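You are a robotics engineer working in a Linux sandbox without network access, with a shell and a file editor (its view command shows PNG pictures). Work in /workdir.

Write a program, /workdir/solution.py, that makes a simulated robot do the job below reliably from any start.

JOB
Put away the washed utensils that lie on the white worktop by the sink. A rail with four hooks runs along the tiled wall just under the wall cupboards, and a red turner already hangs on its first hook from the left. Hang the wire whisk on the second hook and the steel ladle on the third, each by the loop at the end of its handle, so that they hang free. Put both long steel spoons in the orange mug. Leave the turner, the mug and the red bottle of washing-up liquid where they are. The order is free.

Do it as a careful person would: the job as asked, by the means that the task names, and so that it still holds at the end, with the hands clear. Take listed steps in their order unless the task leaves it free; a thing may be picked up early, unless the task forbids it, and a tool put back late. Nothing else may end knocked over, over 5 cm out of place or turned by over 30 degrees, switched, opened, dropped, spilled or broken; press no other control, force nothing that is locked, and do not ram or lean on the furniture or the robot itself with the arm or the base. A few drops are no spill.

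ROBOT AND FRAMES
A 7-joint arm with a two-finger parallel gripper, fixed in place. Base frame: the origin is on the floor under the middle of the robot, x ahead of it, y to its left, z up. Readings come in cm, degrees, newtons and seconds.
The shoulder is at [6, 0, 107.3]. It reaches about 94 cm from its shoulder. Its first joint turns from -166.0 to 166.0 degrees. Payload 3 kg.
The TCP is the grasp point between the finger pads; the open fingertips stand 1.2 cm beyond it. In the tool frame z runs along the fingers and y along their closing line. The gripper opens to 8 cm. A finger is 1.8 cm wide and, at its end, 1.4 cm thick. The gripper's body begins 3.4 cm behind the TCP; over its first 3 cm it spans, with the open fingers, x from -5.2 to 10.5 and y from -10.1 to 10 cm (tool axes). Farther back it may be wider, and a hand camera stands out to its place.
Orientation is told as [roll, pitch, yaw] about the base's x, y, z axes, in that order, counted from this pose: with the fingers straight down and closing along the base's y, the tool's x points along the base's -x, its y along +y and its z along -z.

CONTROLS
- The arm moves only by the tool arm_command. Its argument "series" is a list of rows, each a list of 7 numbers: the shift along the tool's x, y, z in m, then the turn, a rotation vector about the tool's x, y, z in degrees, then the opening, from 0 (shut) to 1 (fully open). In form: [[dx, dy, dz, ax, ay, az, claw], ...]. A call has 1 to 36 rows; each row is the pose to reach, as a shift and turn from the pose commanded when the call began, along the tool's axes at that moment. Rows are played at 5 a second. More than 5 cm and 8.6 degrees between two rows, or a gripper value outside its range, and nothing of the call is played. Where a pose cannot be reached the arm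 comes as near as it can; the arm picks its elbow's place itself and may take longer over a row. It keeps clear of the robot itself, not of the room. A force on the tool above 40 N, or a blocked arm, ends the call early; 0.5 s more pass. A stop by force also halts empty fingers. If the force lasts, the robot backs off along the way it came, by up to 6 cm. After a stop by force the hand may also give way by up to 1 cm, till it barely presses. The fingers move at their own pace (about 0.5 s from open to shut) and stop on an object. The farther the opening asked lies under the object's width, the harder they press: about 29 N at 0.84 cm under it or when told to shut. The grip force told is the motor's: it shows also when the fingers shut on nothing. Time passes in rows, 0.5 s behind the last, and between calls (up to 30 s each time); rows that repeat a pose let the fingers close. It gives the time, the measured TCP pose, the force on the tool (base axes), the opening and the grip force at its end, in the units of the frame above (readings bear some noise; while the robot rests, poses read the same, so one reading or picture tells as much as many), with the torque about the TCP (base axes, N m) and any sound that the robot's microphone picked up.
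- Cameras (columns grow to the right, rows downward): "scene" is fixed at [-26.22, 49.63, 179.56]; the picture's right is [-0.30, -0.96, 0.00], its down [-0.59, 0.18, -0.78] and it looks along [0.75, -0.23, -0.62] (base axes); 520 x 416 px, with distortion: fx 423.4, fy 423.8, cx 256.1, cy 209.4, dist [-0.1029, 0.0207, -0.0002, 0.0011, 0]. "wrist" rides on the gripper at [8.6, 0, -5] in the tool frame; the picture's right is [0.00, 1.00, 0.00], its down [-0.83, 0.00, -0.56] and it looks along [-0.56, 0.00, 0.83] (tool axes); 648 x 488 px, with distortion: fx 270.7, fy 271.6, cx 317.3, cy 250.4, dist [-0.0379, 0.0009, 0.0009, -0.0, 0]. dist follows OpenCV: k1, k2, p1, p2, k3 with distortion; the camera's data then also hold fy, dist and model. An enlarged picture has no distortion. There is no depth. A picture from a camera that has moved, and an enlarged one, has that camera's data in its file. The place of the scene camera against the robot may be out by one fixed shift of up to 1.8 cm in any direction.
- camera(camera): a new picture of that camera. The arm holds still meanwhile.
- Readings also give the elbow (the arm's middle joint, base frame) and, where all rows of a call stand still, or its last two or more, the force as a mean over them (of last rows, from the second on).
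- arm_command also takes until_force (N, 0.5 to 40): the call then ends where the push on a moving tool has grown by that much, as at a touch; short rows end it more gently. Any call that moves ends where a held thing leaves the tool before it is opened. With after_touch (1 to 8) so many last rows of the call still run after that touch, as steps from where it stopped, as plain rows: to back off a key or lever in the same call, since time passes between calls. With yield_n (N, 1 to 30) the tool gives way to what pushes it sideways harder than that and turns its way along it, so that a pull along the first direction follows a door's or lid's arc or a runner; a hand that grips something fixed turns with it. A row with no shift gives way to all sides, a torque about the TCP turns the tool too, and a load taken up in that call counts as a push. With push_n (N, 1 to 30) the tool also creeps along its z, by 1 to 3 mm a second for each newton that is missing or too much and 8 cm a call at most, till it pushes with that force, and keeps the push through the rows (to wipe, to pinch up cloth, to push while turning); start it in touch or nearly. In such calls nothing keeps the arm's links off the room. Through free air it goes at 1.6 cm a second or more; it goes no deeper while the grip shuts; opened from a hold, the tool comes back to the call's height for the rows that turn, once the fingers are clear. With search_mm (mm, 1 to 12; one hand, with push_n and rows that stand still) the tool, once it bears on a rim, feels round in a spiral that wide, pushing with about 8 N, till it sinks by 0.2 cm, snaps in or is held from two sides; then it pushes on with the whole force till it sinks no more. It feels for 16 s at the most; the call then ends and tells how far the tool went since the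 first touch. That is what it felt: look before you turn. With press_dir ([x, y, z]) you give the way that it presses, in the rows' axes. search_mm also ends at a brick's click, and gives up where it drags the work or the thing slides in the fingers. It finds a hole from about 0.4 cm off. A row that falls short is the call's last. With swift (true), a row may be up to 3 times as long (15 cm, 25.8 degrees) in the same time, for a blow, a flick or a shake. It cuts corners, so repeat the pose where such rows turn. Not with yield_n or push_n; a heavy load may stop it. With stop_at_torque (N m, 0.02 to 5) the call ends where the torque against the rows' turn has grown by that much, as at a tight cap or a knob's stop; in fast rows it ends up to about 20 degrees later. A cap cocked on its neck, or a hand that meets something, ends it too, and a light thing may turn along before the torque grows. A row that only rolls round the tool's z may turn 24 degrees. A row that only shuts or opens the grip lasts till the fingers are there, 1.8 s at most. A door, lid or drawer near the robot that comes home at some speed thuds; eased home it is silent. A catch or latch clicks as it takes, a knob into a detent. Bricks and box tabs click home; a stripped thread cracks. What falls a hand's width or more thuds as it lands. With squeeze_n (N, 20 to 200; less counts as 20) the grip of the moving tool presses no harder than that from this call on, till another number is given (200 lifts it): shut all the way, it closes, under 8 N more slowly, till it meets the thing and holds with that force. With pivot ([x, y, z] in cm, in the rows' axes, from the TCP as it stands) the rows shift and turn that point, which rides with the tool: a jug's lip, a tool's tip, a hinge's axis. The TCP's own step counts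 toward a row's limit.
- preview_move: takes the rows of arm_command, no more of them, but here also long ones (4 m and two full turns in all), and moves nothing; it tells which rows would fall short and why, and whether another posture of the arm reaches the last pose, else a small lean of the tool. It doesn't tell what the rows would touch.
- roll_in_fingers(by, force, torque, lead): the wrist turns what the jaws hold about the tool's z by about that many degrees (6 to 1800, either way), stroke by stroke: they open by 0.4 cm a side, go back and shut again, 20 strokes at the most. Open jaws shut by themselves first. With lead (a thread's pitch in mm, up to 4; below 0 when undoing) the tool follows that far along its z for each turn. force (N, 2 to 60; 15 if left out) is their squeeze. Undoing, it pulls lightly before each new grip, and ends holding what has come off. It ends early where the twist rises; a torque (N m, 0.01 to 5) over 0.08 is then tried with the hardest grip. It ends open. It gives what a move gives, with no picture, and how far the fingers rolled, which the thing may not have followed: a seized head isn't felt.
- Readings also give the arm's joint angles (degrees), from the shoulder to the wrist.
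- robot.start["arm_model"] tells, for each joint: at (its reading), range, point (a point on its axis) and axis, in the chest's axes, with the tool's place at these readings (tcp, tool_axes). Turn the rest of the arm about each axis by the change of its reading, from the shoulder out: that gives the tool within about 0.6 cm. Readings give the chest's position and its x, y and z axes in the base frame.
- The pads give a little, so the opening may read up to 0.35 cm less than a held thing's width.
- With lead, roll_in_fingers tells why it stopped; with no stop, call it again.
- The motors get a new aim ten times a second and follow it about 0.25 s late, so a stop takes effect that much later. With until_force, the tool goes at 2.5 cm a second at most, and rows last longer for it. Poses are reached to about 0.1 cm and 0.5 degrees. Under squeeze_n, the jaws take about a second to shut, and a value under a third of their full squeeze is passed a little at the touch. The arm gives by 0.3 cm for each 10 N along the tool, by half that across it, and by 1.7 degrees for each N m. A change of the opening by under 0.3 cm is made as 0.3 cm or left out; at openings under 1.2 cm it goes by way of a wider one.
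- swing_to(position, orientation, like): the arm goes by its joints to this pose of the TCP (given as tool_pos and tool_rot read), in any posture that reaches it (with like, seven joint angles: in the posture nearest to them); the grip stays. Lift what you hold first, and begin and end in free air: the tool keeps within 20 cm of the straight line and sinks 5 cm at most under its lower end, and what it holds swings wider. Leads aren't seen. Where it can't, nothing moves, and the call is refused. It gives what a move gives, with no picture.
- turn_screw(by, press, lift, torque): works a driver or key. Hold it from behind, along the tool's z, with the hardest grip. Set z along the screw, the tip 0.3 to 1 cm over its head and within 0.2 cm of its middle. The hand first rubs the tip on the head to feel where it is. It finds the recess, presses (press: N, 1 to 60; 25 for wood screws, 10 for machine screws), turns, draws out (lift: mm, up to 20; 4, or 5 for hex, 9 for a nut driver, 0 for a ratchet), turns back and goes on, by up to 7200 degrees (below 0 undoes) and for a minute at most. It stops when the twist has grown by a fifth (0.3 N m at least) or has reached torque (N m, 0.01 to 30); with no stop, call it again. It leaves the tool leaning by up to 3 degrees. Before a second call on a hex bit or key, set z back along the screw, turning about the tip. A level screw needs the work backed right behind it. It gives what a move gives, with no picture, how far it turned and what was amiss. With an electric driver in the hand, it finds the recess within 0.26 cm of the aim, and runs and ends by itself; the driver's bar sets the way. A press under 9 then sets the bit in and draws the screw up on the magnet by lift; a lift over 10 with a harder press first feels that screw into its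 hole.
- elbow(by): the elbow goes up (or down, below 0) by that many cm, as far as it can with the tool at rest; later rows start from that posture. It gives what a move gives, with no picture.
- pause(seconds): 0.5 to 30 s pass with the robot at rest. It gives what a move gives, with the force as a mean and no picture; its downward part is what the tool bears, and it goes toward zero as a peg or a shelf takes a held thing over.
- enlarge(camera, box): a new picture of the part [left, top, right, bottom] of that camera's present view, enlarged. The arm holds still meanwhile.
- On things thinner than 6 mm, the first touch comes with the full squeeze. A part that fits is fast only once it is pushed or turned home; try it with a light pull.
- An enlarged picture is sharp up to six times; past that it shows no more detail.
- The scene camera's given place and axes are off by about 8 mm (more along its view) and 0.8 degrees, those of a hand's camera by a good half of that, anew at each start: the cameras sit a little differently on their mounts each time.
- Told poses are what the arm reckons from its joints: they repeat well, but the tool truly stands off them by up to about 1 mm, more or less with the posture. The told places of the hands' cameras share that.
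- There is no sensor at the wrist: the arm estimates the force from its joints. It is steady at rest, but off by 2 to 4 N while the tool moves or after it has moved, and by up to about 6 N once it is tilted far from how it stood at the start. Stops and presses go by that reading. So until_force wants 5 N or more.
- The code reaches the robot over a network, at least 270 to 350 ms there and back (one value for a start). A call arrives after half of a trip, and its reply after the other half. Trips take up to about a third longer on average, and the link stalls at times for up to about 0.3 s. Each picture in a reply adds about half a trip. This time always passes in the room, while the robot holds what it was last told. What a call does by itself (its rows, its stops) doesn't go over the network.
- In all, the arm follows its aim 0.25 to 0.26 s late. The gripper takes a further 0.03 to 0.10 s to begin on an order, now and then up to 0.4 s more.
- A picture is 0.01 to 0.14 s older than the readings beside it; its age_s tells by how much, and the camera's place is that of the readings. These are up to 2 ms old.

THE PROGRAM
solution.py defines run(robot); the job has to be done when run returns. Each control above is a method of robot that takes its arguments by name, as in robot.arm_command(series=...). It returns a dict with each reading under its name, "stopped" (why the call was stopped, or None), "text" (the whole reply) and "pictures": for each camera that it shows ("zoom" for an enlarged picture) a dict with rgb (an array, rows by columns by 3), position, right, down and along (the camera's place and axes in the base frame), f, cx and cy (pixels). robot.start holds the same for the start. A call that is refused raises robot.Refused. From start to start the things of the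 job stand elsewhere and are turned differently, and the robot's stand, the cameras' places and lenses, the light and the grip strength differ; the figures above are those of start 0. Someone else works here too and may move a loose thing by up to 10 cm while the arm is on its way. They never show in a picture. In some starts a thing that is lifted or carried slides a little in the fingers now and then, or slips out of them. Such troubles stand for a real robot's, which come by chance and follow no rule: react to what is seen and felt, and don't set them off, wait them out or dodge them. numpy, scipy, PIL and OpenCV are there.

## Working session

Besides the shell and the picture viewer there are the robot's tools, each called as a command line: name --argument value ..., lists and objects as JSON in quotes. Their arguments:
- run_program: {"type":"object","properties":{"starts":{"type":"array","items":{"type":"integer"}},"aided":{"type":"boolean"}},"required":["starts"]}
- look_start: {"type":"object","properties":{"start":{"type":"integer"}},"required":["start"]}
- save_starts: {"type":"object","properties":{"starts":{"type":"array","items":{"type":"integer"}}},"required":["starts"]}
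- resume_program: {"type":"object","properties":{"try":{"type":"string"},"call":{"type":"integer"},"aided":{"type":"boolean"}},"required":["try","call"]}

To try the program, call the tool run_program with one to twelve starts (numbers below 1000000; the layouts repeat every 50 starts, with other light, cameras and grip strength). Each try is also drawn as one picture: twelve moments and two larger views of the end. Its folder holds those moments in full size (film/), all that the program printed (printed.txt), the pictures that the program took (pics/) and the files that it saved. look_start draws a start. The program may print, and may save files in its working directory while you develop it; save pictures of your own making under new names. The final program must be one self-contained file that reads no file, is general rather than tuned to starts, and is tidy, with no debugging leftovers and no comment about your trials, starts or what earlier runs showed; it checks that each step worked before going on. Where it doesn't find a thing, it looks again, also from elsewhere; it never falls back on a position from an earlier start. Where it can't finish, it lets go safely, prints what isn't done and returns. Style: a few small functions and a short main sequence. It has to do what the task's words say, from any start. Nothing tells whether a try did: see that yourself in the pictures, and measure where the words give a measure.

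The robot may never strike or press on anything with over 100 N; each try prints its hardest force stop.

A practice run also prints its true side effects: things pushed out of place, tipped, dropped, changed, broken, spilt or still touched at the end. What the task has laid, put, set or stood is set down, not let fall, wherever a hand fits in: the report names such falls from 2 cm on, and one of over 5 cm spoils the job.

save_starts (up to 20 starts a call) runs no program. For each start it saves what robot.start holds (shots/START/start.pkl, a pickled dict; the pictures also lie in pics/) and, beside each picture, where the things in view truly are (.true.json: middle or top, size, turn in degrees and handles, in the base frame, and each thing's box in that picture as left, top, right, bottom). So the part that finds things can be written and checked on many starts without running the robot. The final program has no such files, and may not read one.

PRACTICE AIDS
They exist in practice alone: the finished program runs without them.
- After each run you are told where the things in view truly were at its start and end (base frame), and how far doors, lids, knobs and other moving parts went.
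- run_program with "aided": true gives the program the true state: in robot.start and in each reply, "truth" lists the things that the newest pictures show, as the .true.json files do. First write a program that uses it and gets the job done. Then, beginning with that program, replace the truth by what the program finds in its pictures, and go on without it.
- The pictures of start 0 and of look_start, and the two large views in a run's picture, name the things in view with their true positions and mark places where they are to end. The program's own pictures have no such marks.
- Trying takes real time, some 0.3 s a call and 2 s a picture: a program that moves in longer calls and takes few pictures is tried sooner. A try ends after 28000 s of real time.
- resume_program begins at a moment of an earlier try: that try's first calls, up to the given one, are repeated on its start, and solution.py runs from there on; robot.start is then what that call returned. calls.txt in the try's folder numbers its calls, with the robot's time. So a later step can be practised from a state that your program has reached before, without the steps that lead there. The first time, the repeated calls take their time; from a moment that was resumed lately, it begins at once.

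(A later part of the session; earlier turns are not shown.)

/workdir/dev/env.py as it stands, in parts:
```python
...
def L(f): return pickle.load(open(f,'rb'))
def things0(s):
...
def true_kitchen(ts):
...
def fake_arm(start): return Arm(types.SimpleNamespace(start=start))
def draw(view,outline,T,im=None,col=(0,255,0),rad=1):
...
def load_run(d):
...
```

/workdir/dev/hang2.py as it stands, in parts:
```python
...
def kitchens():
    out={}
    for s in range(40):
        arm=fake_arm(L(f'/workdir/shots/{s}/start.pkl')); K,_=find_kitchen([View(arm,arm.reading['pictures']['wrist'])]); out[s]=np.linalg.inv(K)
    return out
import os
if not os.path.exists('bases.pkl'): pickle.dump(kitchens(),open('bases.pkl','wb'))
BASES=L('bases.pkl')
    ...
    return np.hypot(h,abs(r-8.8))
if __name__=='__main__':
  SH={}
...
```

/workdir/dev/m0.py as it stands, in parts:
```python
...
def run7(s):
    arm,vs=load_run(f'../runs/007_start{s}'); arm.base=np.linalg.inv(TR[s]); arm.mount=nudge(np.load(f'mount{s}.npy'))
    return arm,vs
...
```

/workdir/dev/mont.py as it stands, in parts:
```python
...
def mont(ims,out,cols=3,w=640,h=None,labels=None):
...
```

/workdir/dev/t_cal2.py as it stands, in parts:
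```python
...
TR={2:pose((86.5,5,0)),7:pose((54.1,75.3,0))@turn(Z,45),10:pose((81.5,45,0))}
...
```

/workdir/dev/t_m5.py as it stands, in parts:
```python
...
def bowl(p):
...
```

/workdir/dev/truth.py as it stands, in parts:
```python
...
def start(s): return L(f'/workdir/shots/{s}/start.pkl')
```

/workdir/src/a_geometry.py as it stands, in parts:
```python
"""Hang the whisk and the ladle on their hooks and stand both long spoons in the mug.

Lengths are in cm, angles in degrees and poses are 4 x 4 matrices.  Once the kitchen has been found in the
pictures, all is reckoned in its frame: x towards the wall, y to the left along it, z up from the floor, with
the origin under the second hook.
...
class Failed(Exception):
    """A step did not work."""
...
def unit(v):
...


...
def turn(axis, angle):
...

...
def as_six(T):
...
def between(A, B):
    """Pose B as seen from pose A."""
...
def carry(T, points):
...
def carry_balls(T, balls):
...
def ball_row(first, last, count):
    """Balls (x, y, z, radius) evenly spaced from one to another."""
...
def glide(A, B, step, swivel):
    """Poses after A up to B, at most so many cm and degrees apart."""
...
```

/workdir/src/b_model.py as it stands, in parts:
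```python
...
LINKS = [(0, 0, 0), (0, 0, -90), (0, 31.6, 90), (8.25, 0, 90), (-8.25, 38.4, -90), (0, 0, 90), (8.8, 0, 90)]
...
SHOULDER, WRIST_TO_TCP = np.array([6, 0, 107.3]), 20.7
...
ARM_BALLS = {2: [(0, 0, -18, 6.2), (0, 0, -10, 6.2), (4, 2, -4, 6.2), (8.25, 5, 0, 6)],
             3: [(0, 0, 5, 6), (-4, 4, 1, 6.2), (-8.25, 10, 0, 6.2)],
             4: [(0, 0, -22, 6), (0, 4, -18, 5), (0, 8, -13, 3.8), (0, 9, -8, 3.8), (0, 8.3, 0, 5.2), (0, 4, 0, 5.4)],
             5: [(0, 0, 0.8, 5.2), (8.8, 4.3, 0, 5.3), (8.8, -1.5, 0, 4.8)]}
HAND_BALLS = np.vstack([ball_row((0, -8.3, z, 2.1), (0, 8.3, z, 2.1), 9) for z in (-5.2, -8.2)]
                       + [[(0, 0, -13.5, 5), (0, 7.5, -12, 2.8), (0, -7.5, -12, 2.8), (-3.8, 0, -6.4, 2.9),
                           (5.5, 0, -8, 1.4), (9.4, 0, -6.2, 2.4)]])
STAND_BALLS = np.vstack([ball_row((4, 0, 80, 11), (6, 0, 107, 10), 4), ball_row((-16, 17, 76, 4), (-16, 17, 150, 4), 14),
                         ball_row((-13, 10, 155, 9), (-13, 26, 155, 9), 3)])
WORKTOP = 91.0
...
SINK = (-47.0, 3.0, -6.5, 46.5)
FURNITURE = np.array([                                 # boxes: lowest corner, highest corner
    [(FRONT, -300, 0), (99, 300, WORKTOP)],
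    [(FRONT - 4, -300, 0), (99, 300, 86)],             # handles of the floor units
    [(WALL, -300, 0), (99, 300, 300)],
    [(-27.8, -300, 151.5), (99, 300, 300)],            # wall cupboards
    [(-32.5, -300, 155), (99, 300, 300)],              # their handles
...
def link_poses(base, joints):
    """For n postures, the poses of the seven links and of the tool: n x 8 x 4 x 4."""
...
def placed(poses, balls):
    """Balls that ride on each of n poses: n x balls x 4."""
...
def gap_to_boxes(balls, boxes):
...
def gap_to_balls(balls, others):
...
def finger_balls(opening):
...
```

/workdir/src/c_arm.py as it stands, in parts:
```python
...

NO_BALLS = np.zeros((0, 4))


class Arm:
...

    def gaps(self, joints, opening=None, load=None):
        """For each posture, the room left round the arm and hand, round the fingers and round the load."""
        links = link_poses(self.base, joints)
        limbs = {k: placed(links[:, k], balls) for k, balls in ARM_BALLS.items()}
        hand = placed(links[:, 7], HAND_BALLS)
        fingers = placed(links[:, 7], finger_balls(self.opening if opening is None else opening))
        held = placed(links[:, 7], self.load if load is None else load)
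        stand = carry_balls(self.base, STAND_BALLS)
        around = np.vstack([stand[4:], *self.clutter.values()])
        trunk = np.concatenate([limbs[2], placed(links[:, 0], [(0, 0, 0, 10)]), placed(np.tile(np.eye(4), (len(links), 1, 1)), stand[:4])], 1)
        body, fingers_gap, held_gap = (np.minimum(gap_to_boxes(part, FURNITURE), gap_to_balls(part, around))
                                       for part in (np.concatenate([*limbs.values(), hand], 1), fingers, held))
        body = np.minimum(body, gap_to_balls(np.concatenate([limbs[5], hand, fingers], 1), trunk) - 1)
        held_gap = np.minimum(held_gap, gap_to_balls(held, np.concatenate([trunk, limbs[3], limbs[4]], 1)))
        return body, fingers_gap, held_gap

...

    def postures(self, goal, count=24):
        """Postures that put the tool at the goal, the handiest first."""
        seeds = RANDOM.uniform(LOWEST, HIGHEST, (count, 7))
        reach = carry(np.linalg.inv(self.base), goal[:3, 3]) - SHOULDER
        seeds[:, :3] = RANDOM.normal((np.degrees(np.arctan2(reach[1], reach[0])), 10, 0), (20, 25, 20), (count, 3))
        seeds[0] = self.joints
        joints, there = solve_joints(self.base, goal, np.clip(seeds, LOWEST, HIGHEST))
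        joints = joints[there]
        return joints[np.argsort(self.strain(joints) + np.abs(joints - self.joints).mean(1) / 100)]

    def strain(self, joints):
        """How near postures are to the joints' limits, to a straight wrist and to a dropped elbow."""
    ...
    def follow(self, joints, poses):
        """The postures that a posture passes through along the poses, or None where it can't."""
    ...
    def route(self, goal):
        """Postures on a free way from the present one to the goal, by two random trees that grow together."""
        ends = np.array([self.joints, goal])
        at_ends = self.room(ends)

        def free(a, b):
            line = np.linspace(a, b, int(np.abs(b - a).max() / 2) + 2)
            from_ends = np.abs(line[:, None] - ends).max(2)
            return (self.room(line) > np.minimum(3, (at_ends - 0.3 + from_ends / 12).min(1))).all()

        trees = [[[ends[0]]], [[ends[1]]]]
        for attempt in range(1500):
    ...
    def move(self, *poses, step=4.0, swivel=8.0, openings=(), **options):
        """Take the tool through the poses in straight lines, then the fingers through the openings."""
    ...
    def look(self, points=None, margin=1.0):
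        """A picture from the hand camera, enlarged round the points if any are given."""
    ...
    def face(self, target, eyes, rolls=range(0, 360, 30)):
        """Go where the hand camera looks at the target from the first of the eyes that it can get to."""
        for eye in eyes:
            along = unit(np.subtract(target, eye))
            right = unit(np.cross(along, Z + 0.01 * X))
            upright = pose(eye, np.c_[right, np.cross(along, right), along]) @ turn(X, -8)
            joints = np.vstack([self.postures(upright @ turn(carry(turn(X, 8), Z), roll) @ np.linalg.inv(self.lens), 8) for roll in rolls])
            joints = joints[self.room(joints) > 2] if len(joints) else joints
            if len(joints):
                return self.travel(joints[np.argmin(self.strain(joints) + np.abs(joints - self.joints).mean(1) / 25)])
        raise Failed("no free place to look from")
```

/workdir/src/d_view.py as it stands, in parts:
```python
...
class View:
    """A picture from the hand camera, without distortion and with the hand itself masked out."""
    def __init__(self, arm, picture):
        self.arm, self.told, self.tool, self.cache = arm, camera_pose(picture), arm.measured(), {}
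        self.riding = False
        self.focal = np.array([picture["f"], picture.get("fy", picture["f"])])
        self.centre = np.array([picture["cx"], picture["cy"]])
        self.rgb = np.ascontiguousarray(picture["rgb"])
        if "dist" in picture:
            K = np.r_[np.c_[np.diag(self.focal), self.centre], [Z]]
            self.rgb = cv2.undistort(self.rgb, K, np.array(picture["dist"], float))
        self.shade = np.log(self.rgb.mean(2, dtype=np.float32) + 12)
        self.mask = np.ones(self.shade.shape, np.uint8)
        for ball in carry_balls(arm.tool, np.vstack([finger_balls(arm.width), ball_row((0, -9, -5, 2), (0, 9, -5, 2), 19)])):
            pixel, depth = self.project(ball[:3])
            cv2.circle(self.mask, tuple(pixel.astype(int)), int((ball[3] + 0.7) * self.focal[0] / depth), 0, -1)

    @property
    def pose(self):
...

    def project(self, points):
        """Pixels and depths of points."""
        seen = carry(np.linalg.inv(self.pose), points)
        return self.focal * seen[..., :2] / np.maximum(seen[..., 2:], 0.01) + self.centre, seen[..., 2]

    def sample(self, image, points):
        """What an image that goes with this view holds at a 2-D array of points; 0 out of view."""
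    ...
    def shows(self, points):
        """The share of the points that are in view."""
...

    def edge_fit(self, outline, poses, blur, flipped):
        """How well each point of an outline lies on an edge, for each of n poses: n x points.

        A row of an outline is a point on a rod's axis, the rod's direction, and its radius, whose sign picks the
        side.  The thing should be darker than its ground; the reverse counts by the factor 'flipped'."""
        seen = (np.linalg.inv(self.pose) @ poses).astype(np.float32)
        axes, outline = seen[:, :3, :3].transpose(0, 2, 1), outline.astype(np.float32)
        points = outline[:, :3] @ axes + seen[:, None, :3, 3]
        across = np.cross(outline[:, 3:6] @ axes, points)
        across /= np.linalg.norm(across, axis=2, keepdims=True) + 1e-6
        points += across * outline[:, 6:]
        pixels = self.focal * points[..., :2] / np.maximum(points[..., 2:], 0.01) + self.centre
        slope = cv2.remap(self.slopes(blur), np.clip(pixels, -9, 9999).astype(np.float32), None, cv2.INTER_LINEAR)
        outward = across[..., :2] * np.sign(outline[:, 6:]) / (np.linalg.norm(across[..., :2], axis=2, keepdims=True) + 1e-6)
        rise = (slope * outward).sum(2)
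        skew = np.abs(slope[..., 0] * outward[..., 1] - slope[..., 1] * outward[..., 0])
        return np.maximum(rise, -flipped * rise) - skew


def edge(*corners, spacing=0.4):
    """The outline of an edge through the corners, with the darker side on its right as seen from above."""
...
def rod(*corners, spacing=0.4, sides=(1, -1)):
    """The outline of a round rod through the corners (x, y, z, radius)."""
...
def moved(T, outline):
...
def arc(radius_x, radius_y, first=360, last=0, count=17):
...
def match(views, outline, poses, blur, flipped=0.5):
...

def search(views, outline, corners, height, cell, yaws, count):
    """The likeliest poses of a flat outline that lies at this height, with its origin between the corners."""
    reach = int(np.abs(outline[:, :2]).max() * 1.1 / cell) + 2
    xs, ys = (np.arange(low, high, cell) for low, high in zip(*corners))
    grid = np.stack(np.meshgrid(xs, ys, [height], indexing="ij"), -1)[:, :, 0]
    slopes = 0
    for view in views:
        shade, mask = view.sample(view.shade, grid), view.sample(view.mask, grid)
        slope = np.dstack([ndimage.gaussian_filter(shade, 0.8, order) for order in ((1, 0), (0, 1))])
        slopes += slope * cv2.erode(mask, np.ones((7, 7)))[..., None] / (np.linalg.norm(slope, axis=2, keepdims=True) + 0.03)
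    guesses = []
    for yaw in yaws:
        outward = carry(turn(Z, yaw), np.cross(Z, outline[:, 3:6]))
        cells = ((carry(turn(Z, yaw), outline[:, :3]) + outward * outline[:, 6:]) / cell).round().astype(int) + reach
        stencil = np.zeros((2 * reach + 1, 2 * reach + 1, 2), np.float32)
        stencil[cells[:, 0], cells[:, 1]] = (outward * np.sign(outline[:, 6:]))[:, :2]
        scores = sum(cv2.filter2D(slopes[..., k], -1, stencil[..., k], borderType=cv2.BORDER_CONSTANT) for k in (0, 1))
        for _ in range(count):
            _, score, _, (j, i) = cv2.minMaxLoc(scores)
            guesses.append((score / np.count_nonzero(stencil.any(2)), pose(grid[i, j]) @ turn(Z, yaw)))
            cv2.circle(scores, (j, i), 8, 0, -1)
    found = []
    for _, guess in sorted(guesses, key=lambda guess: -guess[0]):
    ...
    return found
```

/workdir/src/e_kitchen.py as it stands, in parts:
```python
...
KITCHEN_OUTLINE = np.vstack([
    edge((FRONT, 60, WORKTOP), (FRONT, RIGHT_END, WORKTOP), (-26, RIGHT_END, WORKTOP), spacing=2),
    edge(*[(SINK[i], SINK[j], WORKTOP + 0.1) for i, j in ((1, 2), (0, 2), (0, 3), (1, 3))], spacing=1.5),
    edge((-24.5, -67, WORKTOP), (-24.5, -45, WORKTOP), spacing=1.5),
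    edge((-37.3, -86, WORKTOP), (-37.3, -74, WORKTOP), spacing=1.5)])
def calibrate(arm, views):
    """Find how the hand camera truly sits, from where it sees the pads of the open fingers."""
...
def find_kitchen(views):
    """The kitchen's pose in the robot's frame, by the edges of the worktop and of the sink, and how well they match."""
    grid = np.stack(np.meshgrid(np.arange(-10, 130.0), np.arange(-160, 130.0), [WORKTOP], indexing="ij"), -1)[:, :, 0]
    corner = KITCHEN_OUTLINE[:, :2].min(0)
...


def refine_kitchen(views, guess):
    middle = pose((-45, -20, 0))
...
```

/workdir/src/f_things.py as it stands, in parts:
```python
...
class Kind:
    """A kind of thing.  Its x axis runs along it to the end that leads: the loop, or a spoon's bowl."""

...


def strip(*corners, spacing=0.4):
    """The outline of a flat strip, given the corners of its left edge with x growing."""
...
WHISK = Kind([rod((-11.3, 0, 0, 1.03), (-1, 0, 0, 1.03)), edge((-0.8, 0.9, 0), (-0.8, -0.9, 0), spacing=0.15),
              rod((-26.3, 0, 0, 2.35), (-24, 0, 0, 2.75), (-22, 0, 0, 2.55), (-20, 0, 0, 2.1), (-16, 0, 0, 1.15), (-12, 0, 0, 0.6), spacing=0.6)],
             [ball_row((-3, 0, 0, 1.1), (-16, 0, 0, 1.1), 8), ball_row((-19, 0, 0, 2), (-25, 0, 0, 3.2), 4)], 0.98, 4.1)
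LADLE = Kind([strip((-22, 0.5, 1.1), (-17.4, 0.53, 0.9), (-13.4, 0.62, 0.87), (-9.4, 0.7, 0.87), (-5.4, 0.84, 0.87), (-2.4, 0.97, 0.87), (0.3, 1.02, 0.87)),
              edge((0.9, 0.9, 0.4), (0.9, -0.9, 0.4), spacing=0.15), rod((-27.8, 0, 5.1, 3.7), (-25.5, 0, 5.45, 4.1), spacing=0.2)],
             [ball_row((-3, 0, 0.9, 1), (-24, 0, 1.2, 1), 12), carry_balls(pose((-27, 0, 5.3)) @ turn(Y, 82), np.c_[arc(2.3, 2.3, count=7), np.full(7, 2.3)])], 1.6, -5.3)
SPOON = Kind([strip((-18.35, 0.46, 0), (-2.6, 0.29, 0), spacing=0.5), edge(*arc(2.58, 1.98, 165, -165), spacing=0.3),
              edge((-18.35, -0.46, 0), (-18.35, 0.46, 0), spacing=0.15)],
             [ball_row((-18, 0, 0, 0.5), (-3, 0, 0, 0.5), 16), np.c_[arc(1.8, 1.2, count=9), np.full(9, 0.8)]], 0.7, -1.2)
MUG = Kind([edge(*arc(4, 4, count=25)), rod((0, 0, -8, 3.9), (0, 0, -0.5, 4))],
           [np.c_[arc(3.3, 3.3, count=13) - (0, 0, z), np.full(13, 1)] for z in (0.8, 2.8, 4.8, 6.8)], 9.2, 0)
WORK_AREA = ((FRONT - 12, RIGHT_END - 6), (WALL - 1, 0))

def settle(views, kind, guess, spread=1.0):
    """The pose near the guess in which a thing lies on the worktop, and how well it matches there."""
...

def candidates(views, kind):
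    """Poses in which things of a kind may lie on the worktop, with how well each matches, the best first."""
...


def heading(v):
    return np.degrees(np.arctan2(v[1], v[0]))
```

```bash
cd /workdir && python - <<'E'
s=open('src/d_view.py').read()
i=s.index('def search(')
s=s[:i]+'''def flat_grid(corners, height, cell):
    xs, ys = (np.arange(low, high, cell) for low, high in zip(*corners))
    return np.stack(np.meshgrid(xs, ys, [height], indexing="ij"), -1)[:, :, 0]


def search(slopes, grid, outline, yaws, count):
    """The likeliest poses of a flat outline, given the slopes of the brightness on a level grid."""
    cell = grid[1, 0, 0] - grid[0, 0, 0]
    reach = int(np.linalg.norm(outline[:, :2], axis=1).max() / cell + np.abs(outline[:, 6]).max() / cell) + 2
    best, best_yaw = np.zeros(grid.shape[:2]), np.zeros(grid.shape[:2])
    for yaw in yaws:
        turned = moved(turn(Z, yaw), outline)
        outward = np.cross(Z, turned[:, 3:6])
        cells = ((turned[:, :3] + outward * outline[:, 6:]) / cell).round().astype(int) + reach
        stencil = np.zeros((2 * reach + 1, 2 * reach + 1, 3), np.float32)
        stencil[cells[:, 0], cells[:, 1]] = outward * np.sign(outline[:, 6:])
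        scores = sum(cv2.filter2D(slopes[..., k], -1, stencil[..., k], borderType=cv2.BORDER_CONSTANT) for k in (0, 1))
        scores /= np.count_nonzero(stencil.any(2))
        best_yaw[scores > best] = yaw
        best = np.maximum(best, scores)
    found = []
    for _ in range(count):
        j, i = cv2.minMaxLoc(best)[3]
        found.append(pose(grid[i, j]) @ turn(Z, best_yaw[i, j]))
        cv2.circle(best, (j, i), 8, 0, -1)
    return found
'''
s=s.replace('''        self.mask = np.ones(self.shade.shape, np.uint8)
        for ball in carry_balls(arm.tool, np.vstack([finger_balls(arm.width), ball_row((0, -9, -5, 2), (0, 9, -5, 2), 19)])):
            pixel, depth = self.project(ball[:3])
            cv2.circle(self.mask, tuple(pixel.astype(int)), int((ball[3] + 0.7) * self.focal[0] / depth), 0, -1)
''','''        self.mask = np.ones(self.shade.shape, np.uint8)
        self.hide(carry_balls(arm.tool, np.vstack([finger_balls(arm.width), ball_row((0, -9, -5, 2), (0, 9, -5, 2), 19)])))
''').replace('''    def project(self''','''    def hide(self, balls):
        """Leave out what these balls cover."""
        self.mask, self.cache = self.mask.copy(), {}
        for pixel, depth, radius in zip(*self.project(balls[:, :3]), balls[:, 3]):
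            if depth > 1:
                cv2.circle(self.mask, tuple(pixel.astype(int)), int((radius + 0.5) * self.focal[0] / depth), 0, -1)

    def project(self''').replace('''    def edge_fit(self''','''    def flat_slopes(self, grid):
        """The direction of the brightness's gradient on a level grid."""
        slope = np.dstack([ndimage.gaussian_filter(self.sample(self.shade, grid), 0.8, order) for order in ((1, 0), (0, 1))])
        return slope * cv2.erode(self.sample(self.mask, grid), np.ones((5, 5)))[..., None] / (np.linalg.norm(slope, axis=2, keepdims=True) + 0.025)

    def edge_fit(self''')
open('src/d_view.py','w').write(s)
s=open('src/f_things.py').read()
i=s.index('def candidates'); j=s.index('def heading')
s=s[:i]+'''def spot(views, kind):
    """The pose in which a thing of this kind most likely lies on the worktop, and how well it matches."""
    grid = flat_grid(WORK_AREA, kind.height + np.median(carry(kind.lying, kind.outline[:, :3])[:, 2]), 0.35)
    bare = gap_to_boxes(np.dstack([grid, np.ones(grid.shape[:2])])[:, :, None], np.r_[FURNITURE[2:], [SINK_BOX]]) > 0
    found = []
    for view in views:
        for guess in search(view.flat_slopes(grid) * bare[..., None], grid, kind.outline, range(0, 360, 3), 3):
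            place, _ = settle([view], kind, guess)
            scores = [match([other], kind.outline, place[None], 1.1)[0] / max(other.shows(carry(place, kind.outline[:, :3])), 0.6) for other in views]
            found.append((place, np.mean(sorted(scores)[-2:])))
    return max(found, key=lambda one: one[1])


'''+s[j:]
s=s.replace('WORK_AREA =','SINK_BOX = [(SINK[0], SINK[2], 0), (SINK[1], SINK[3], 99)]\nWORK_AREA =')
open('src/f_things.py','w').write(s)
s=open('src/e_kitchen.py').read()
i=s.index('    grid = np.stack(np.meshgrid(np.arange(-10'); j=s.index('def refine_kitchen')
open('dev/old_kitchen.txt','w').write(s)
s=s[:i]+'''    grid = flat_grid(((-20, -130), (130, 130)), WORKTOP, 1)
    slopes = sum(view.flat_slopes(grid) for view in views)
    middle = pose((-45, -20, WORKTOP))
    guesses = search(slopes, grid, moved(np.linalg.inv(middle), KITCHEN_OUTLINE), np.arange(-60, 150, 1.5), 6)
    return max((refine_kitchen(views, guess @ np.linalg.inv(middle)) for guess in guesses), key=lambda found: found[1])


'''+s[j:]
open('src/e_kitchen.py','w').write(s)
E
cd dev && cat > t_find.py <<'E'
from env import *
from m0 import TR
KINDS={'long spoon':(SPOON,-7.9,90),'ladle':(LADLE,-14.35,180),'whisk':(WHISK,-13.85,180)}
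def truth_pose(base,t):
    k,off,yaw=KINDS[t['name']]; T=base@pose(t['centre'])@turn(Z,t['yaw']+yaw)@pose((-off,0,0)); return T
def report(views,base,ts):
    out=''
    for n in ('long spoon','long spoon','ladle','whisk','long spoon','ladle','whisk'):
        k=KINDS[n][0]
        tr=[truth_pose(base,t) for t in ts if t['name']==n]; T,sc=spot(views,k); out+=f' | {n[-5:]}({len(tr)})'
        ok=any(np.linalg.norm(T[:2,3]-R[:2,3])<2.5 and T[:3,0]@R[:3,0]>.98 for R in tr); out+=' %.2f%s'%(sc,'*' if ok else ' ')
        for v in views: v.hide(carry_balls(T,k.balls))
    return out
if __name__=='__main__':
  for s in (2,7,10):
    arm,vs=load_run(f'../runs/007_start{s}'); arm.base=np.linalg.inv(TR[s]); arm.mount=np.eye(4); calibrate(arm,vs[:4]); t0=time.time()
    print(s,report(vs[1:4],arm.base,things0(s)),'%.1f'%(time.time()-t0))
  B=L('bases.pkl')
  for s in range(0,40):
    arm=fake_arm(L(f'/workdir/shots/{s}/start.pkl')); v=View(arm,arm.reading['pictures']['wrist']); calibrate(arm,[v]); K,sc=find_kitchen([v]); arm.base=np.linalg.inv(K)
    print(s,as_six(B[s]@K)[[0,1,5]],'%.2f'%sc,report([v],arm.base,things0(s)) if s%3==0 else '')
E
python t_find.py
```

```text
2  | spoon(2) 1.08* | spoon(2) 0.95* | ladle(1) 0.99* | whisk(1) 0.75* | spoon(2) 0.32  | ladle(1) 0.63  | whisk(1) 0.40  30.0
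7  | spoon(2) 1.09* | spoon(2) 1.03* | ladle(1) 0.91* | whisk(1) 0.73* | spoon(2) 0.49  | ladle(1) 0.51  | whisk(1) 0.33  27.4
10  | spoon(2) 1.02* | spoon(2) 1.02* | ladle(1) 0.83* | whisk(1) 0.71* | spoon(2) 0.47  | ladle(1) 0.59  | whisk(1) 0.40  28.6
0 [ 0.32 -0.03  0.09] 0.61  | spoon(2) 0.94* | spoon(2) 0.67  | ladle(1) 0.80  | whisk(1) 0.67* | spoon(2) 1.00* | ladle(1) 0.63  | whisk(1) 1.06 
1 [ 0.03 -0.35 -0.26] 0.78 
2 [-0.39  0.83 -0.17] 0.71 
3 [-0.21 -0.14  0.12] 0.86  | spoon(2) 1.06* | spoon(2) 0.90* | ladle(1) 1.09* | whisk(1) 0.83* | spoon(2) 0.55  | ladle(1) 0.74  | whisk(1) 0.61 
4 [ 0.8  -1.15 -0.41] 0.70 
5 [-0.49 -1.14  0.29] 0.59 
6 [ 0.16  0.01 -0.31] 0.80  | spoon(2) 0.97* | spoon(2) 0.60  | ladle(1) 0.73  | whisk(1) 0.71* | spoon(2) 0.72* | ladle(1) 0.58  | whisk(1) 0.56 
7 [0.18 0.52 0.02] 0.66 
8 [ 1.06  0.4  -0.53] 0.68 
9 [-0.66  0.09  0.3 ] 0.56  | spoon(2) 0.96* | spoon(2) 0.90* | ladle(1) 0.99* | whisk(1) 0.60  | spoon(2) 0.43  | ladle(1) 0.59  | whisk(1) 0.38 
10 [ 0.2   0.34 -0.19] 0.70 
11 [-0.1  -0.52 -0.22] 0.65 
12 [ 0.55 -0.51 -0.17] 0.66  | spoon(2) 0.85* | spoon(2) 0.58  | ladle(1) 0.75  | whisk(1) 0.88* | spoon(2) 0.93* | ladle(1) 0.72  | whisk(1) 0.65 
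13 [ 0.35 -0.95 -0.33] 0.67 
14 [ 0.09 -0.14  0.09] 0.64 
15 [-0.04  0.23 -0.27] 0.68  | spoon(2) 0.73* | spoon(2) 0.85* | ladle(1) 1.01* | whisk(1) 0.75* | spoon(2) 0.46  | ladle(1) 0.58  | whisk(1) 0.61 
16 [-0.32  0.56  0.09] 0.72 
17 [-0.08  1.27 -0.25] 0.69 
18 [ 0.22 -0.55 -0.56] 0.69  | spoon(2) 0.99* | spoon(2) 0.98* | ladle(1) 1.03* | whisk(1) 0.88* | spoon(2) 0.48  | ladle(1) 0.69  | whisk(1) 0.59 
19 [-0.15 -0.37 -0.16] 0.82 
20 [-0.08  0.24 -0.1 ] 1.01 
21 [-0.35 -0.05  0.09] 0.83  | spoon(2) 1.02* | spoon(2) 1.01* | ladle(1) 0.93* | whisk(1) 0.75* | spoon(2) 0.43  | ladle(1) 0.69  | whisk(1) 0.56 
22 [-0.27  0.19  0.34] 0.80 
23 [ 0.22 -0.16  0.08] 0.78 
24 [ -57.05 -139.42  -89.91] 0.23  | spoon(2) 0.59  | spoon(2) 0.70  | ladle(1) 0.67  | whisk(1) 0.58  | spoon(2) 0.58  | ladle(1) 0.65  | whisk(1) 0.64 
25 [0.45 0.56 0.07] 0.80 
26 [ 0.12 -0.11  0.21] 0.97 
27 [ 0.28 -0.06  0.01] 0.82  | spoon(2) 1.19* | spoon(2) 1.08* | ladle(1) 1.03* | whisk(1) 0.85* | spoon(2) 0.47  | ladle(1) 0.67  | whisk(1) 0.61 
28 [ 0.37  0.44 -0.04] 0.84 
29 [-0.27  0.28  0.5 ] 0.84 
30 [-0.22  0.03  0.4 ] 0.74  | spoon(2) 1.18* | spoon(2) 1.03* | ladle(1) 0.95* | whisk(1) 0.72* | spoon(2) 0.47  | ladle(1) 0.75  | whisk(1) 0.59 
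31 [-0.48 -0.09  0.2 ] 0.61 
32 [ 0.26  0.15 -0.06] 0.82 
33 [-0.22  0.72 -0.14] 0.78  | spoon(2) 1.20* | spoon(2) 1.03* | ladle(1) 1.06* | whisk(1) 0.87* | spoon(2) 0.50  | ladle(1) 0.67  | whisk(1) 0.65 
34 [ 0.39 -0.04 -0.56] 0.63 
35 [0.17 0.26 0.19] 0.77 
36 [-0.14  0.61  0.03] 0.76  | spoon(2) 1.03* | spoon(2) 1.02* | ladle(1) 1.01* | whisk(1) 0.74* | spoon(2) 0.46  | ladle(1) 0.73  | whisk(1) 0.42 
37 [0.07 0.22 0.08] 0.74 
38 [ 0.21 -0.25 -0.15] 0.80 
39 [-0.8   0.46  0.08] 0.82  | spoon(2) 1.00* | spoon(2) 0.99* | ladle(1) 0.95* | whisk(1) 0.65* | spoon(2) 0.48  | ladle(1) 0.70  | whisk(1) 0.55 
```

```bash
cd /workdir && python - <<'E'
s=open('src/d_view.py').read()
s=s.replace('''    def hide(self''','''    def in_colour(self):
        """The same view with orange for dark."""
        twin, logs = copy.copy(self), np.log(self.rgb.astype(np.float32) + 12)
        twin.shade, twin.cache = (logs[..., 2] - logs[..., 0]) / 2, {}
        return twin

    def hide(self''')
open('src/d_view.py','w').write(s)
s=open('src/f_things.py').read()
i=s.index('MUG = Kind'); j=s.index('SINK_BOX')
s=s[:i]+'''MUG_HANDLE = np.array([(4.2, 0, -1.5, 0.55), (6.4, 0, -1.5, 0.55), (7.3, 0, -2.6, 0.55), (7.2, 0, -5, 0.55), (6, 0, -6.6, 0.55), (4.2, 0, -7, 0.55)])
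MUG = Kind([rod(*np.c_[arc(3.82, 3.82, count=25), np.full(25, 0.2)]), rod((0, 0, -8, 3.9), (0, 0, -0.5, 4)), rod(*MUG_HANDLE, spacing=0.25)],
           [np.c_[arc(3.3, 3.3, count=13) - (0, 0, z), np.full(13, 1)] for z in (0.8, 2.8, 4.8, 6.8)] + [MUG_HANDLE + (0, 0, 0, 0.4)], 9.2, 0)
'''+s[j:]
open('src/f_things.py','w').write(s)
E
cd dev && cat > t_mug.py <<'E'
from t_find import *
ims=[]
for s in (2,7,10):
    arm,vs=load_run(f'../runs/007_start{s}'); arm.base=np.linalg.inv(TR[s]); arm.mount=np.eye(4); calibrate(arm,vs[:4])
    t=[t for t in things0(s) if t['name']=='mug'][0]; R=arm.base@pose((*t['centre'][:2],100.2))@turn(Z,t['yaw'])@pose((-1.95,0,0))
    cv=[v.in_colour() for v in vs[1:4]]
    T,sc=spot(cv,MUG); print(sc,as_six(between(R,T)),settle(cv[1:],MUG,R)[1])
    for v in vs[1:4]:
        p=v.project(R[:3,3]-4*Z)[0].astype(int); im=cv2.resize(v.rgb,None,fx=4,fy=4,interpolation=cv2.INTER_CUBIC)
        w=copy.copy(v); w.focal=v.focal*4; w.centre=v.centre*4+1.5; w.rgb=im; im=draw(w,MUG.outline,R)
        ims.append(cv2.getRectSubPix(im,(560,480),(float(p[0]*4),float(p[1]*4))))
mont(ims,'/workdir/v/a.png',3,500)
E
python t_mug.py
```

```text
0.6696752309799194 [-0.04  0.11  0.    0.   -0.   -1.26] 0.6758622
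0.6753167510032654 [-0.06 -0.21  0.    0.    0.    1.2 ] 0.6866279
0.6187760829925537 [-0.18  0.26  0.    0.   -0.   -1.7 ] 0.63591033
```

View /workdir/v/a.png

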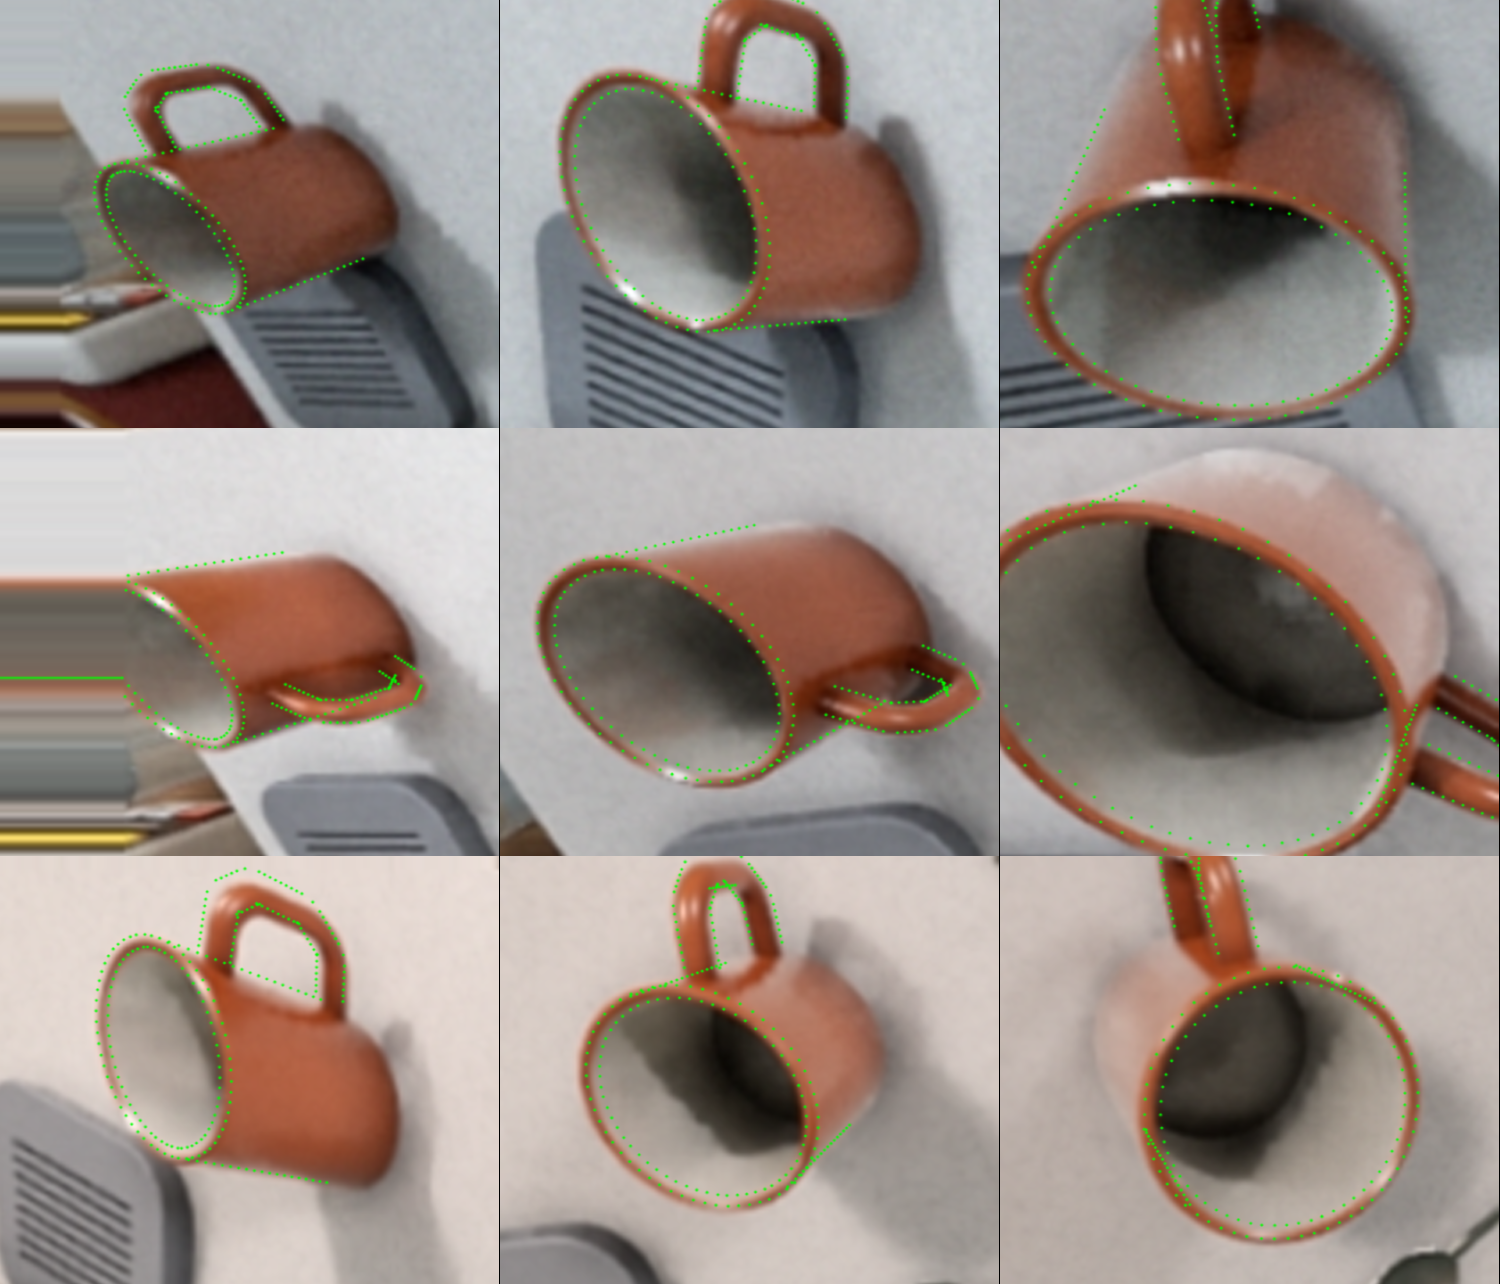

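```bash
cd /workdir && python - <<'E'
s=open('src/c_arm.py').read()
i=s.index('    def gaps(self'); j=s.index('    def postures(self')
s=s[:i]+'''    def gap(self, balls, boxes=FURNITURE):
        """For n sets of balls, the room that each leaves."""
        around = np.vstack([carry_balls(self.base, STAND_BALLS[4:]), *self.clutter.values()])
        return np.minimum(gap_to_boxes(balls, boxes), gap_to_balls(balls, around))

    def hand_room(self, tools, opening=None):
        """For n poses of the tool, the room round the hand and its load.  Only the fingers may touch the worktop."""
        fingers = np.vstack([finger_balls(self.opening if opening is None else opening), self.load])
        return np.minimum(self.gap(placed(tools, HAND_BALLS)), self.gap(placed(tools, fingers), FURNITURE[2:]) + 0.3)

    def room(self, joints, opening=None, above=0):
        """For n postures, the room round the arm, its hand and its load; the last two also keep above a height."""
        links = link_poses(self.base, joints)
        limbs = {k: placed(links[:, k], balls) for k, balls in ARM_BALLS.items()}
        hand, load = placed(links[:, 7], np.vstack([HAND_BALLS, finger_balls(self.opening)])), placed(links[:, 7], self.load)
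        trunk = np.concatenate([limbs[2], placed(np.tile(self.base, (len(links), 1, 1)), STAND_BALLS[:4])], 1)
        return np.min([self.hand_room(links[:, 7], opening), self.gap(np.concatenate([*limbs.values()], 1)),
                       gap_to_balls(np.concatenate([limbs[5], hand], 1), trunk) - 1,
                       gap_to_balls(load, np.concatenate([trunk, limbs[3], limbs[4]], 1)),
                       np.concatenate([hand, load], 1).dot([0, 0, 1, -1]).min(1) - above], 0)

    def ranked(self, tools, costs, opening=None):
        """The numbers of those poses that are free and within reach, the cheapest and most comfortable first."""
        tools = np.array(tools)
        wrist = tools[:, :3, 3] - WRIST_TO_TCP * tools[:, :3, 2] - carry(self.base, SHOULDER)
        reach = np.hypot((wrist * tools[:, :3, 2]).sum(1), np.linalg.norm(np.cross(wrist, tools[:, :3, 2]), axis=1) - LINKS[6][0])
        room = self.hand_room(tools, opening)
        costs = costs + 2 * np.exp(-np.maximum(room, 0)) + np.exp((np.minimum(reach, 72) - 70) / 2)
        return [k for k in np.argsort(costs) if room[k] > 0.4 and reach[k] < 70.8]

    def plan(self, ways, opening=None):
        """The first of the ways that the arm can follow, as its number and the best posture to begin it in."""
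        for number, way in enumerate(ways):
            poses = [T for A, B in zip(way, way[1:]) for T in glide(A, B, 3, 10)]
            if self.hand_room(np.array([way[0], *poses]), opening).min() < 0.3:
                continue
            paths = [self.follow(joints, poses) for joints in self.postures(way[0])[:6]]
            paths = [path for path in paths if path is not None and self.room(path, opening).min() > 0.3]
            paths = [(self.strain(path).max() + np.exp(2 - self.room(path, opening).min()) / 4, path[0]) for path in paths]
            if paths:
                return number, min(paths, key=lambda path: path[0] + np.abs(path[1] - self.joints).mean() / 100)[1]
        raise Failed("the arm can't get there")

'''+s[j:]
s=s.replace('at_ends = self.room(ends)','at_ends = self.room(ends, above=OVER_THINGS)').replace('return (self.room(line) >','return (self.room(line, above=OVER_THINGS) >')
s=s.replace('joints[self.room(joints) > 2]','joints[self.room(joints, above=OVER_THINGS) > 2]')
s=s.replace('''upright = pose(eye, np.c_[right, np.cross(along, right), along]) @ turn(X, -8)
            joints = np.vstack([self.postures(upright @ turn(carry(turn(X, 8), Z), roll) @ np.linalg.inv(self.lens), 8) for roll in rolls])''',
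'''upright = pose(eye, np.c_[right, np.cross(along, right), along])
            joints = np.vstack([self.postures(upright @ turn(Z, roll) @ turn(X, -12) @ np.linalg.inv(self.lens), 8) for roll in rolls])''')
s=s.replace('NO_BALLS = np.zeros((0, 4))','NO_BALLS = np.zeros((0, 4))\nOVER_THINGS = WORKTOP + 9                              # between places the hand keeps above all that lies about')
open('src/c_arm.py','w').write(s)

s=open('src/f_things.py').read()
i=s.index('SPOON = Kind'); j=s.index('MUG_HANDLE =')
s=s[:i]+'''SPOON = Kind([strip((-15.8, 0.29, 0), (0, 0.46, 0), spacing=0.5), moved(pose((-18.35, 0, 0)), edge(*arc(2.58, 1.98, 345, 15), spacing=0.3)),
              edge((0, 0.46, 0), (0, -0.46, 0), spacing=0.15)],
             [ball_row((-0.4, 0, 0, 0.5), (-15.4, 0, 0, 0.5), 16), np.c_[arc(1.8, 1.2, count=9) - (18.35, 0, 0), np.full(9, 0.8)]], 0.3, 1.2)
'''+s[j:]
s=s.replace("Its x axis runs along it to the end that leads: the loop, or a spoon's bowl.","Its origin is at the end of its handle, and its x axis points out of that end.")
open('src/f_things.py','w').write(s)
E
sed -i "s/'long spoon':(SPOON,-7.9,90)/'long spoon':(SPOON,-10.45,-90)/" dev/t_find.py
cat > src/g_survey.py <<'E'


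# ---------------------------------------------------------------- taking stock

KINDS = {"mug": MUG, "ladle": LADLE, "first spoon": SPOON, "second spoon": SPOON, "whisk": WHISK}
STATIONS = [(-35, -18), (-38, -45), (-44, -68)]


def get_bearings(arm):
    """Find the kitchen, turning the hand on the spot until the worktop is in view."""
    views, found = [], []
    for swivel in (0, -70, -70, 210):
        if swivel:
            arm.move(arm.aim @ turn(Z, swivel / 2), arm.aim @ turn(Z, swivel))
        views.append(arm.look())
        calibrate(arm, views)
        found.append(find_kitchen(views[-1:]))
        if found[-1][1] > 0.55:
            break
    kitchen, score = max(found, key=lambda one: one[1])
    if score < 0.4:
        raise Failed("the worktop is not in view")
    arm.base = np.linalg.inv(kitchen)


def look_down(arm, spot, height, aside=0 * X):
    """Go where the camera looks down at a spot on the worktop, from as nearly above it as the arm can."""
    spot = np.r_[spot[:2], WORKTOP]
    home = unit(np.r_[(carry(arm.base, SHOULDER) - spot)[:2], 0])
    arm.face(spot, [spot + aside + back * home + (height - back / 4) * Z for back in range(0, 40, 5)])


def survey(arm, names):
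    """Look over the whole worktop, and give the poses of those of the named things that are seen to lie there."""
    views = []
    for station in STATIONS:
        look_down(arm, station, 42, (max(-12, -52 - station[0]), 3, 0))
        views.append(arm.look())
    calibrate(arm, views)
    arm.base = np.linalg.inv(refine_kitchen(views, np.eye(4))[0]) @ arm.base
    places = {}
    for name in sorted(names, key=list(KINDS).index):
        kind = KINDS[name]
        place, score = spot([view.in_colour() for view in views] if kind is MUG else views, kind)
        arm.clutter.pop(name, None)
        if score > 0.5:
            places[name], arm.clutter[name] = place, carry_balls(place, kind.balls)
            for view in views:
                view.hide(arm.clutter[name])
    return places
E
cat > dev/t_grasp.py <<'E'
from t_find import *
B=L('bases.pkl')
def setup(s):
    arm=fake_arm(L(f'/workdir/shots/{s}/start.pkl')); arm.base=B[s]; P={}; ts=things0(s); K=true_kitchen(ts)
    if K is not None: arm.base=np.linalg.inv(K)
    for t in ts:
        if t['name'] in KINDS:
            n=t['name'] if 'spoon' not in t['name'] else 'first spoon' if 'first spoon' not in P else 'second spoon'
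            k=KINDS[t['name']][0]; T=truth_pose(arm.base,t); T[2,3]=k.height; P[n]=T@k.lying
        if t['name']=='mug': P['mug']=arm.base@pose((*t['centre'][:2],100.2))@turn(Z,t['yaw'])@pose((-1.95,0,0))
    KK={"mug": MUG, "ladle": LADLE, "first spoon": SPOON, "second spoon": SPOON, "whisk": WHISK}
    arm.clutter={n:carry_balls(T,KK[n].balls) for n,T in P.items()}
    return arm,P
if __name__=='__main__':
  for s in range(40):
    arm,P=setup(s); out=f'{s} {len(P)}'
    for n in ('first spoon','second spoon'):
        if n not in P: continue
        own=arm.clutter.pop(n); other=[k for k in arm.clutter if 'spoon' in k]
        for k in ('whisk','ladle'): arm.clutter.pop(k,None)
        res=[]
        for yaws in ((0,),(-20,20)):
            tools=np.array([P[n]@pose((-d,0,0))@turn(Z,yw)@turn(X,180)@turn(Y,90-b)@pose((0,0,-.9)) for d in (2.5,4,5.5,7) for b in (90,100) for yw in yaws])
            res.append(arm.hand_room(tools,2.2).max())
        arm.clutter[n]=own; out+=' | %s yaw %4.0f room %.1f %.1f'%(P[n][:2,3],heading(P[n][:3,0]),*res)+(' <<<' if res[0]<.5 else '')
    print(out)
E
cd dev && python t_grasp.py
```

```text
0 5 | [-33.62 -55.17] yaw   19 room 0.2 2.5 <<< | [-37.68 -48.94] yaw  -22 room 4.4 4.4
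1 5 | [-49.93 -32.66] yaw   83 room 4.4 4.4 | [-34.84 -29.57] yaw   82 room 4.4 4.4
2 5 | [-33.17 -62.82] yaw -102 room -2.5 -1.4 <<< | [-58.61 -50.19] yaw  175 room 4.4 4.4
3 5 | [-43.61 -42.3 ] yaw   53 room 4.4 4.4 | [-33.26 -53.87] yaw  -91 room -2.4 -1.5 <<<
4 5 | [-41.83 -33.46] yaw   91 room -0.2 -0.2 <<< | [-39.46 -28.02] yaw   90 room 2.3 2.9
5 5 | [-41.85 -34.8 ] yaw   90 room 3.6 4.4 | [-14.42 -41.57] yaw  -12 room -5.5 -3.0 <<<
6 5 | [-39.85 -40.31] yaw   28 room 4.4 4.4 | [-27.84 -32.86] yaw   75 room 4.4 3.6
7 5 | [-38.22 -43.16] yaw  -28 room 4.4 4.4 | [-30.21 -31.21] yaw   87 room 4.4 4.3
8 5 | [-41.5  -32.67] yaw   90 room 4.4 4.3 | [-16.6  -40.69] yaw    1 room -4.8 -2.2 <<<
9 5 | [-50.   -59.48] yaw  -85 room 1.5 2.0 | [-29.58 -59.36] yaw  -94 room -6.1 -5.0 <<<
10 5 | [-50.81 -49.29] yaw -105 room 3.1 4.4 | [-34.28 -39.18] yaw  102 room 3.1 3.7
11 5 | [-26.16 -52.66] yaw   13 room -3.9 -2.6 <<< | [-39.46 -28.02] yaw   90 room 4.4 4.4
12 5 | [-41.83 -33.46] yaw   91 room -0.2 -0.2 <<< | [-39.46 -28.02] yaw   90 room 2.3 2.9
13 5 | [-32.68 -53.46] yaw   -0 room 1.7 3.1 | [-30.65 -47.  ] yaw   -3 room 0.5 1.2
14 5 | [-33.73 -41.41] yaw   90 room -0.1 2.8 <<< | [-53.98 -37.24] yaw  109 room 4.4 4.4
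15 5 | [-28.52 -41.25] yaw   74 room -2.2 0.4 <<< | [-41.75 -35.39] yaw   41 room 4.4 4.4
16 5 | [-42.17 -33.74] yaw   91 room -0.2 -0.2 <<< | [-39.84 -28.27] yaw   90 room 2.3 2.9
17 5 | [-41.51 -33.46] yaw   90 room 3.2 3.5 | [-48.89 -50.7 ] yaw  -96 room 3.4 3.5
18 5 | [-31.07 -53.77] yaw   12 room 1.0 2.2 | [-51.29 -34.66] yaw -178 room 4.4 4.4
19 5 | [-50.19 -31.43] yaw   93 room 3.8 4.1 | [-39.53 -27.95] yaw   90 room 4.1 4.3
20 5 | [-52.44 -31.68] yaw  123 room 4.4 4.4 | [-31.47 -51.12] yaw  -81 room -1.4 0.4 <<<
21 5 | [-50.79 -49.6 ] yaw  172 room 1.8 3.2 | [ -8.73 -34.6 ] yaw    3 room -2.2 0.4 <<<
22 5 | [-41.76 -33.53] yaw   91 room -0.3 -0.2 <<< | [-39.46 -28.02] yaw   90 room 2.4 3.0
23 5 | [-40.06 -37.39] yaw -168 room 4.4 4.4 | [-34.76 -62.78] yaw -110 room -0.8 1.0 <<<
24 5 | [-41.97 -36.16] yaw   47 room 4.4 4.4 | [-33.93 -55.12] yaw  -94 room -1.9 -0.8 <<<
25 5 | [-41.88 -33.55] yaw   91 room -0.3 -0.2 <<< | [-39.5  -28.05] yaw   90 room 2.4 3.0
26 5 | [-41.5  -33.45] yaw   90 room 3.4 3.6 | [-49.65 -50.94] yaw  -87 room 3.4 3.6
27 5 | [-48.97 -61.45] yaw  -84 room -1.1 1.1 <<< | [-31.79 -48.9 ] yaw  -62 room 3.0 0.8
28 5 | [-51.31 -29.53] yaw   94 room 4.4 4.4 | [-39.98 -48.09] yaw -124 room 4.4 4.4
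29 5 | [-14.32 -33.34] yaw   27 room 1.3 2.0 | [-37.62 -34.31] yaw   66 room 3.1 4.4
30 5 | [-55.86 -54.28] yaw -173 room 4.4 4.4 | [-16.18 -41.22] yaw  -29 room -2.3 -2.7 <<<
31 5 | [-41.44 -33.53] yaw   90 room 3.6 3.9 | [-34.67 -35.28] yaw  103 room 3.5 3.5
32 5 | [-48.69 -51.74] yaw  -98 room 3.0 4.0 | [-39.53 -28.05] yaw   90 room 2.9 3.2
33 5 | [-43.82 -50.52] yaw  -96 room 3.0 3.9 | [-53.41 -63.42] yaw  -95 room 4.4 4.4
34 5 | [-39.39 -37.04] yaw  169 room 4.4 4.4 | [-52.73 -56.11] yaw -100 room 2.9 4.4
35 5 | [-51.59 -35.58] yaw   91 room 4.4 4.4 | [-33.2  -56.62] yaw  -91 room -2.4 -1.5 <<<
36 5 | [-41.51 -33.46] yaw   90 room -1.1 0.4 <<< | [-36.11 -50.53] yaw -102 room 0.4 1.8 <<<
37 5 | [-41.39 -33.67] yaw   90 room 4.4 4.4 | [-53.31 -43.72] yaw   94 room 4.3 4.4
38 5 | [-41.79 -34.9 ] yaw   52 room 4.4 4.4 | [-30.83 -29.79] yaw   83 room 4.4 4.4
39 5 | [-41.58 -33.49] yaw   90 room 3.4 3.8 | [-55.25 -52.07] yaw -112 room 4.1 4.3
```

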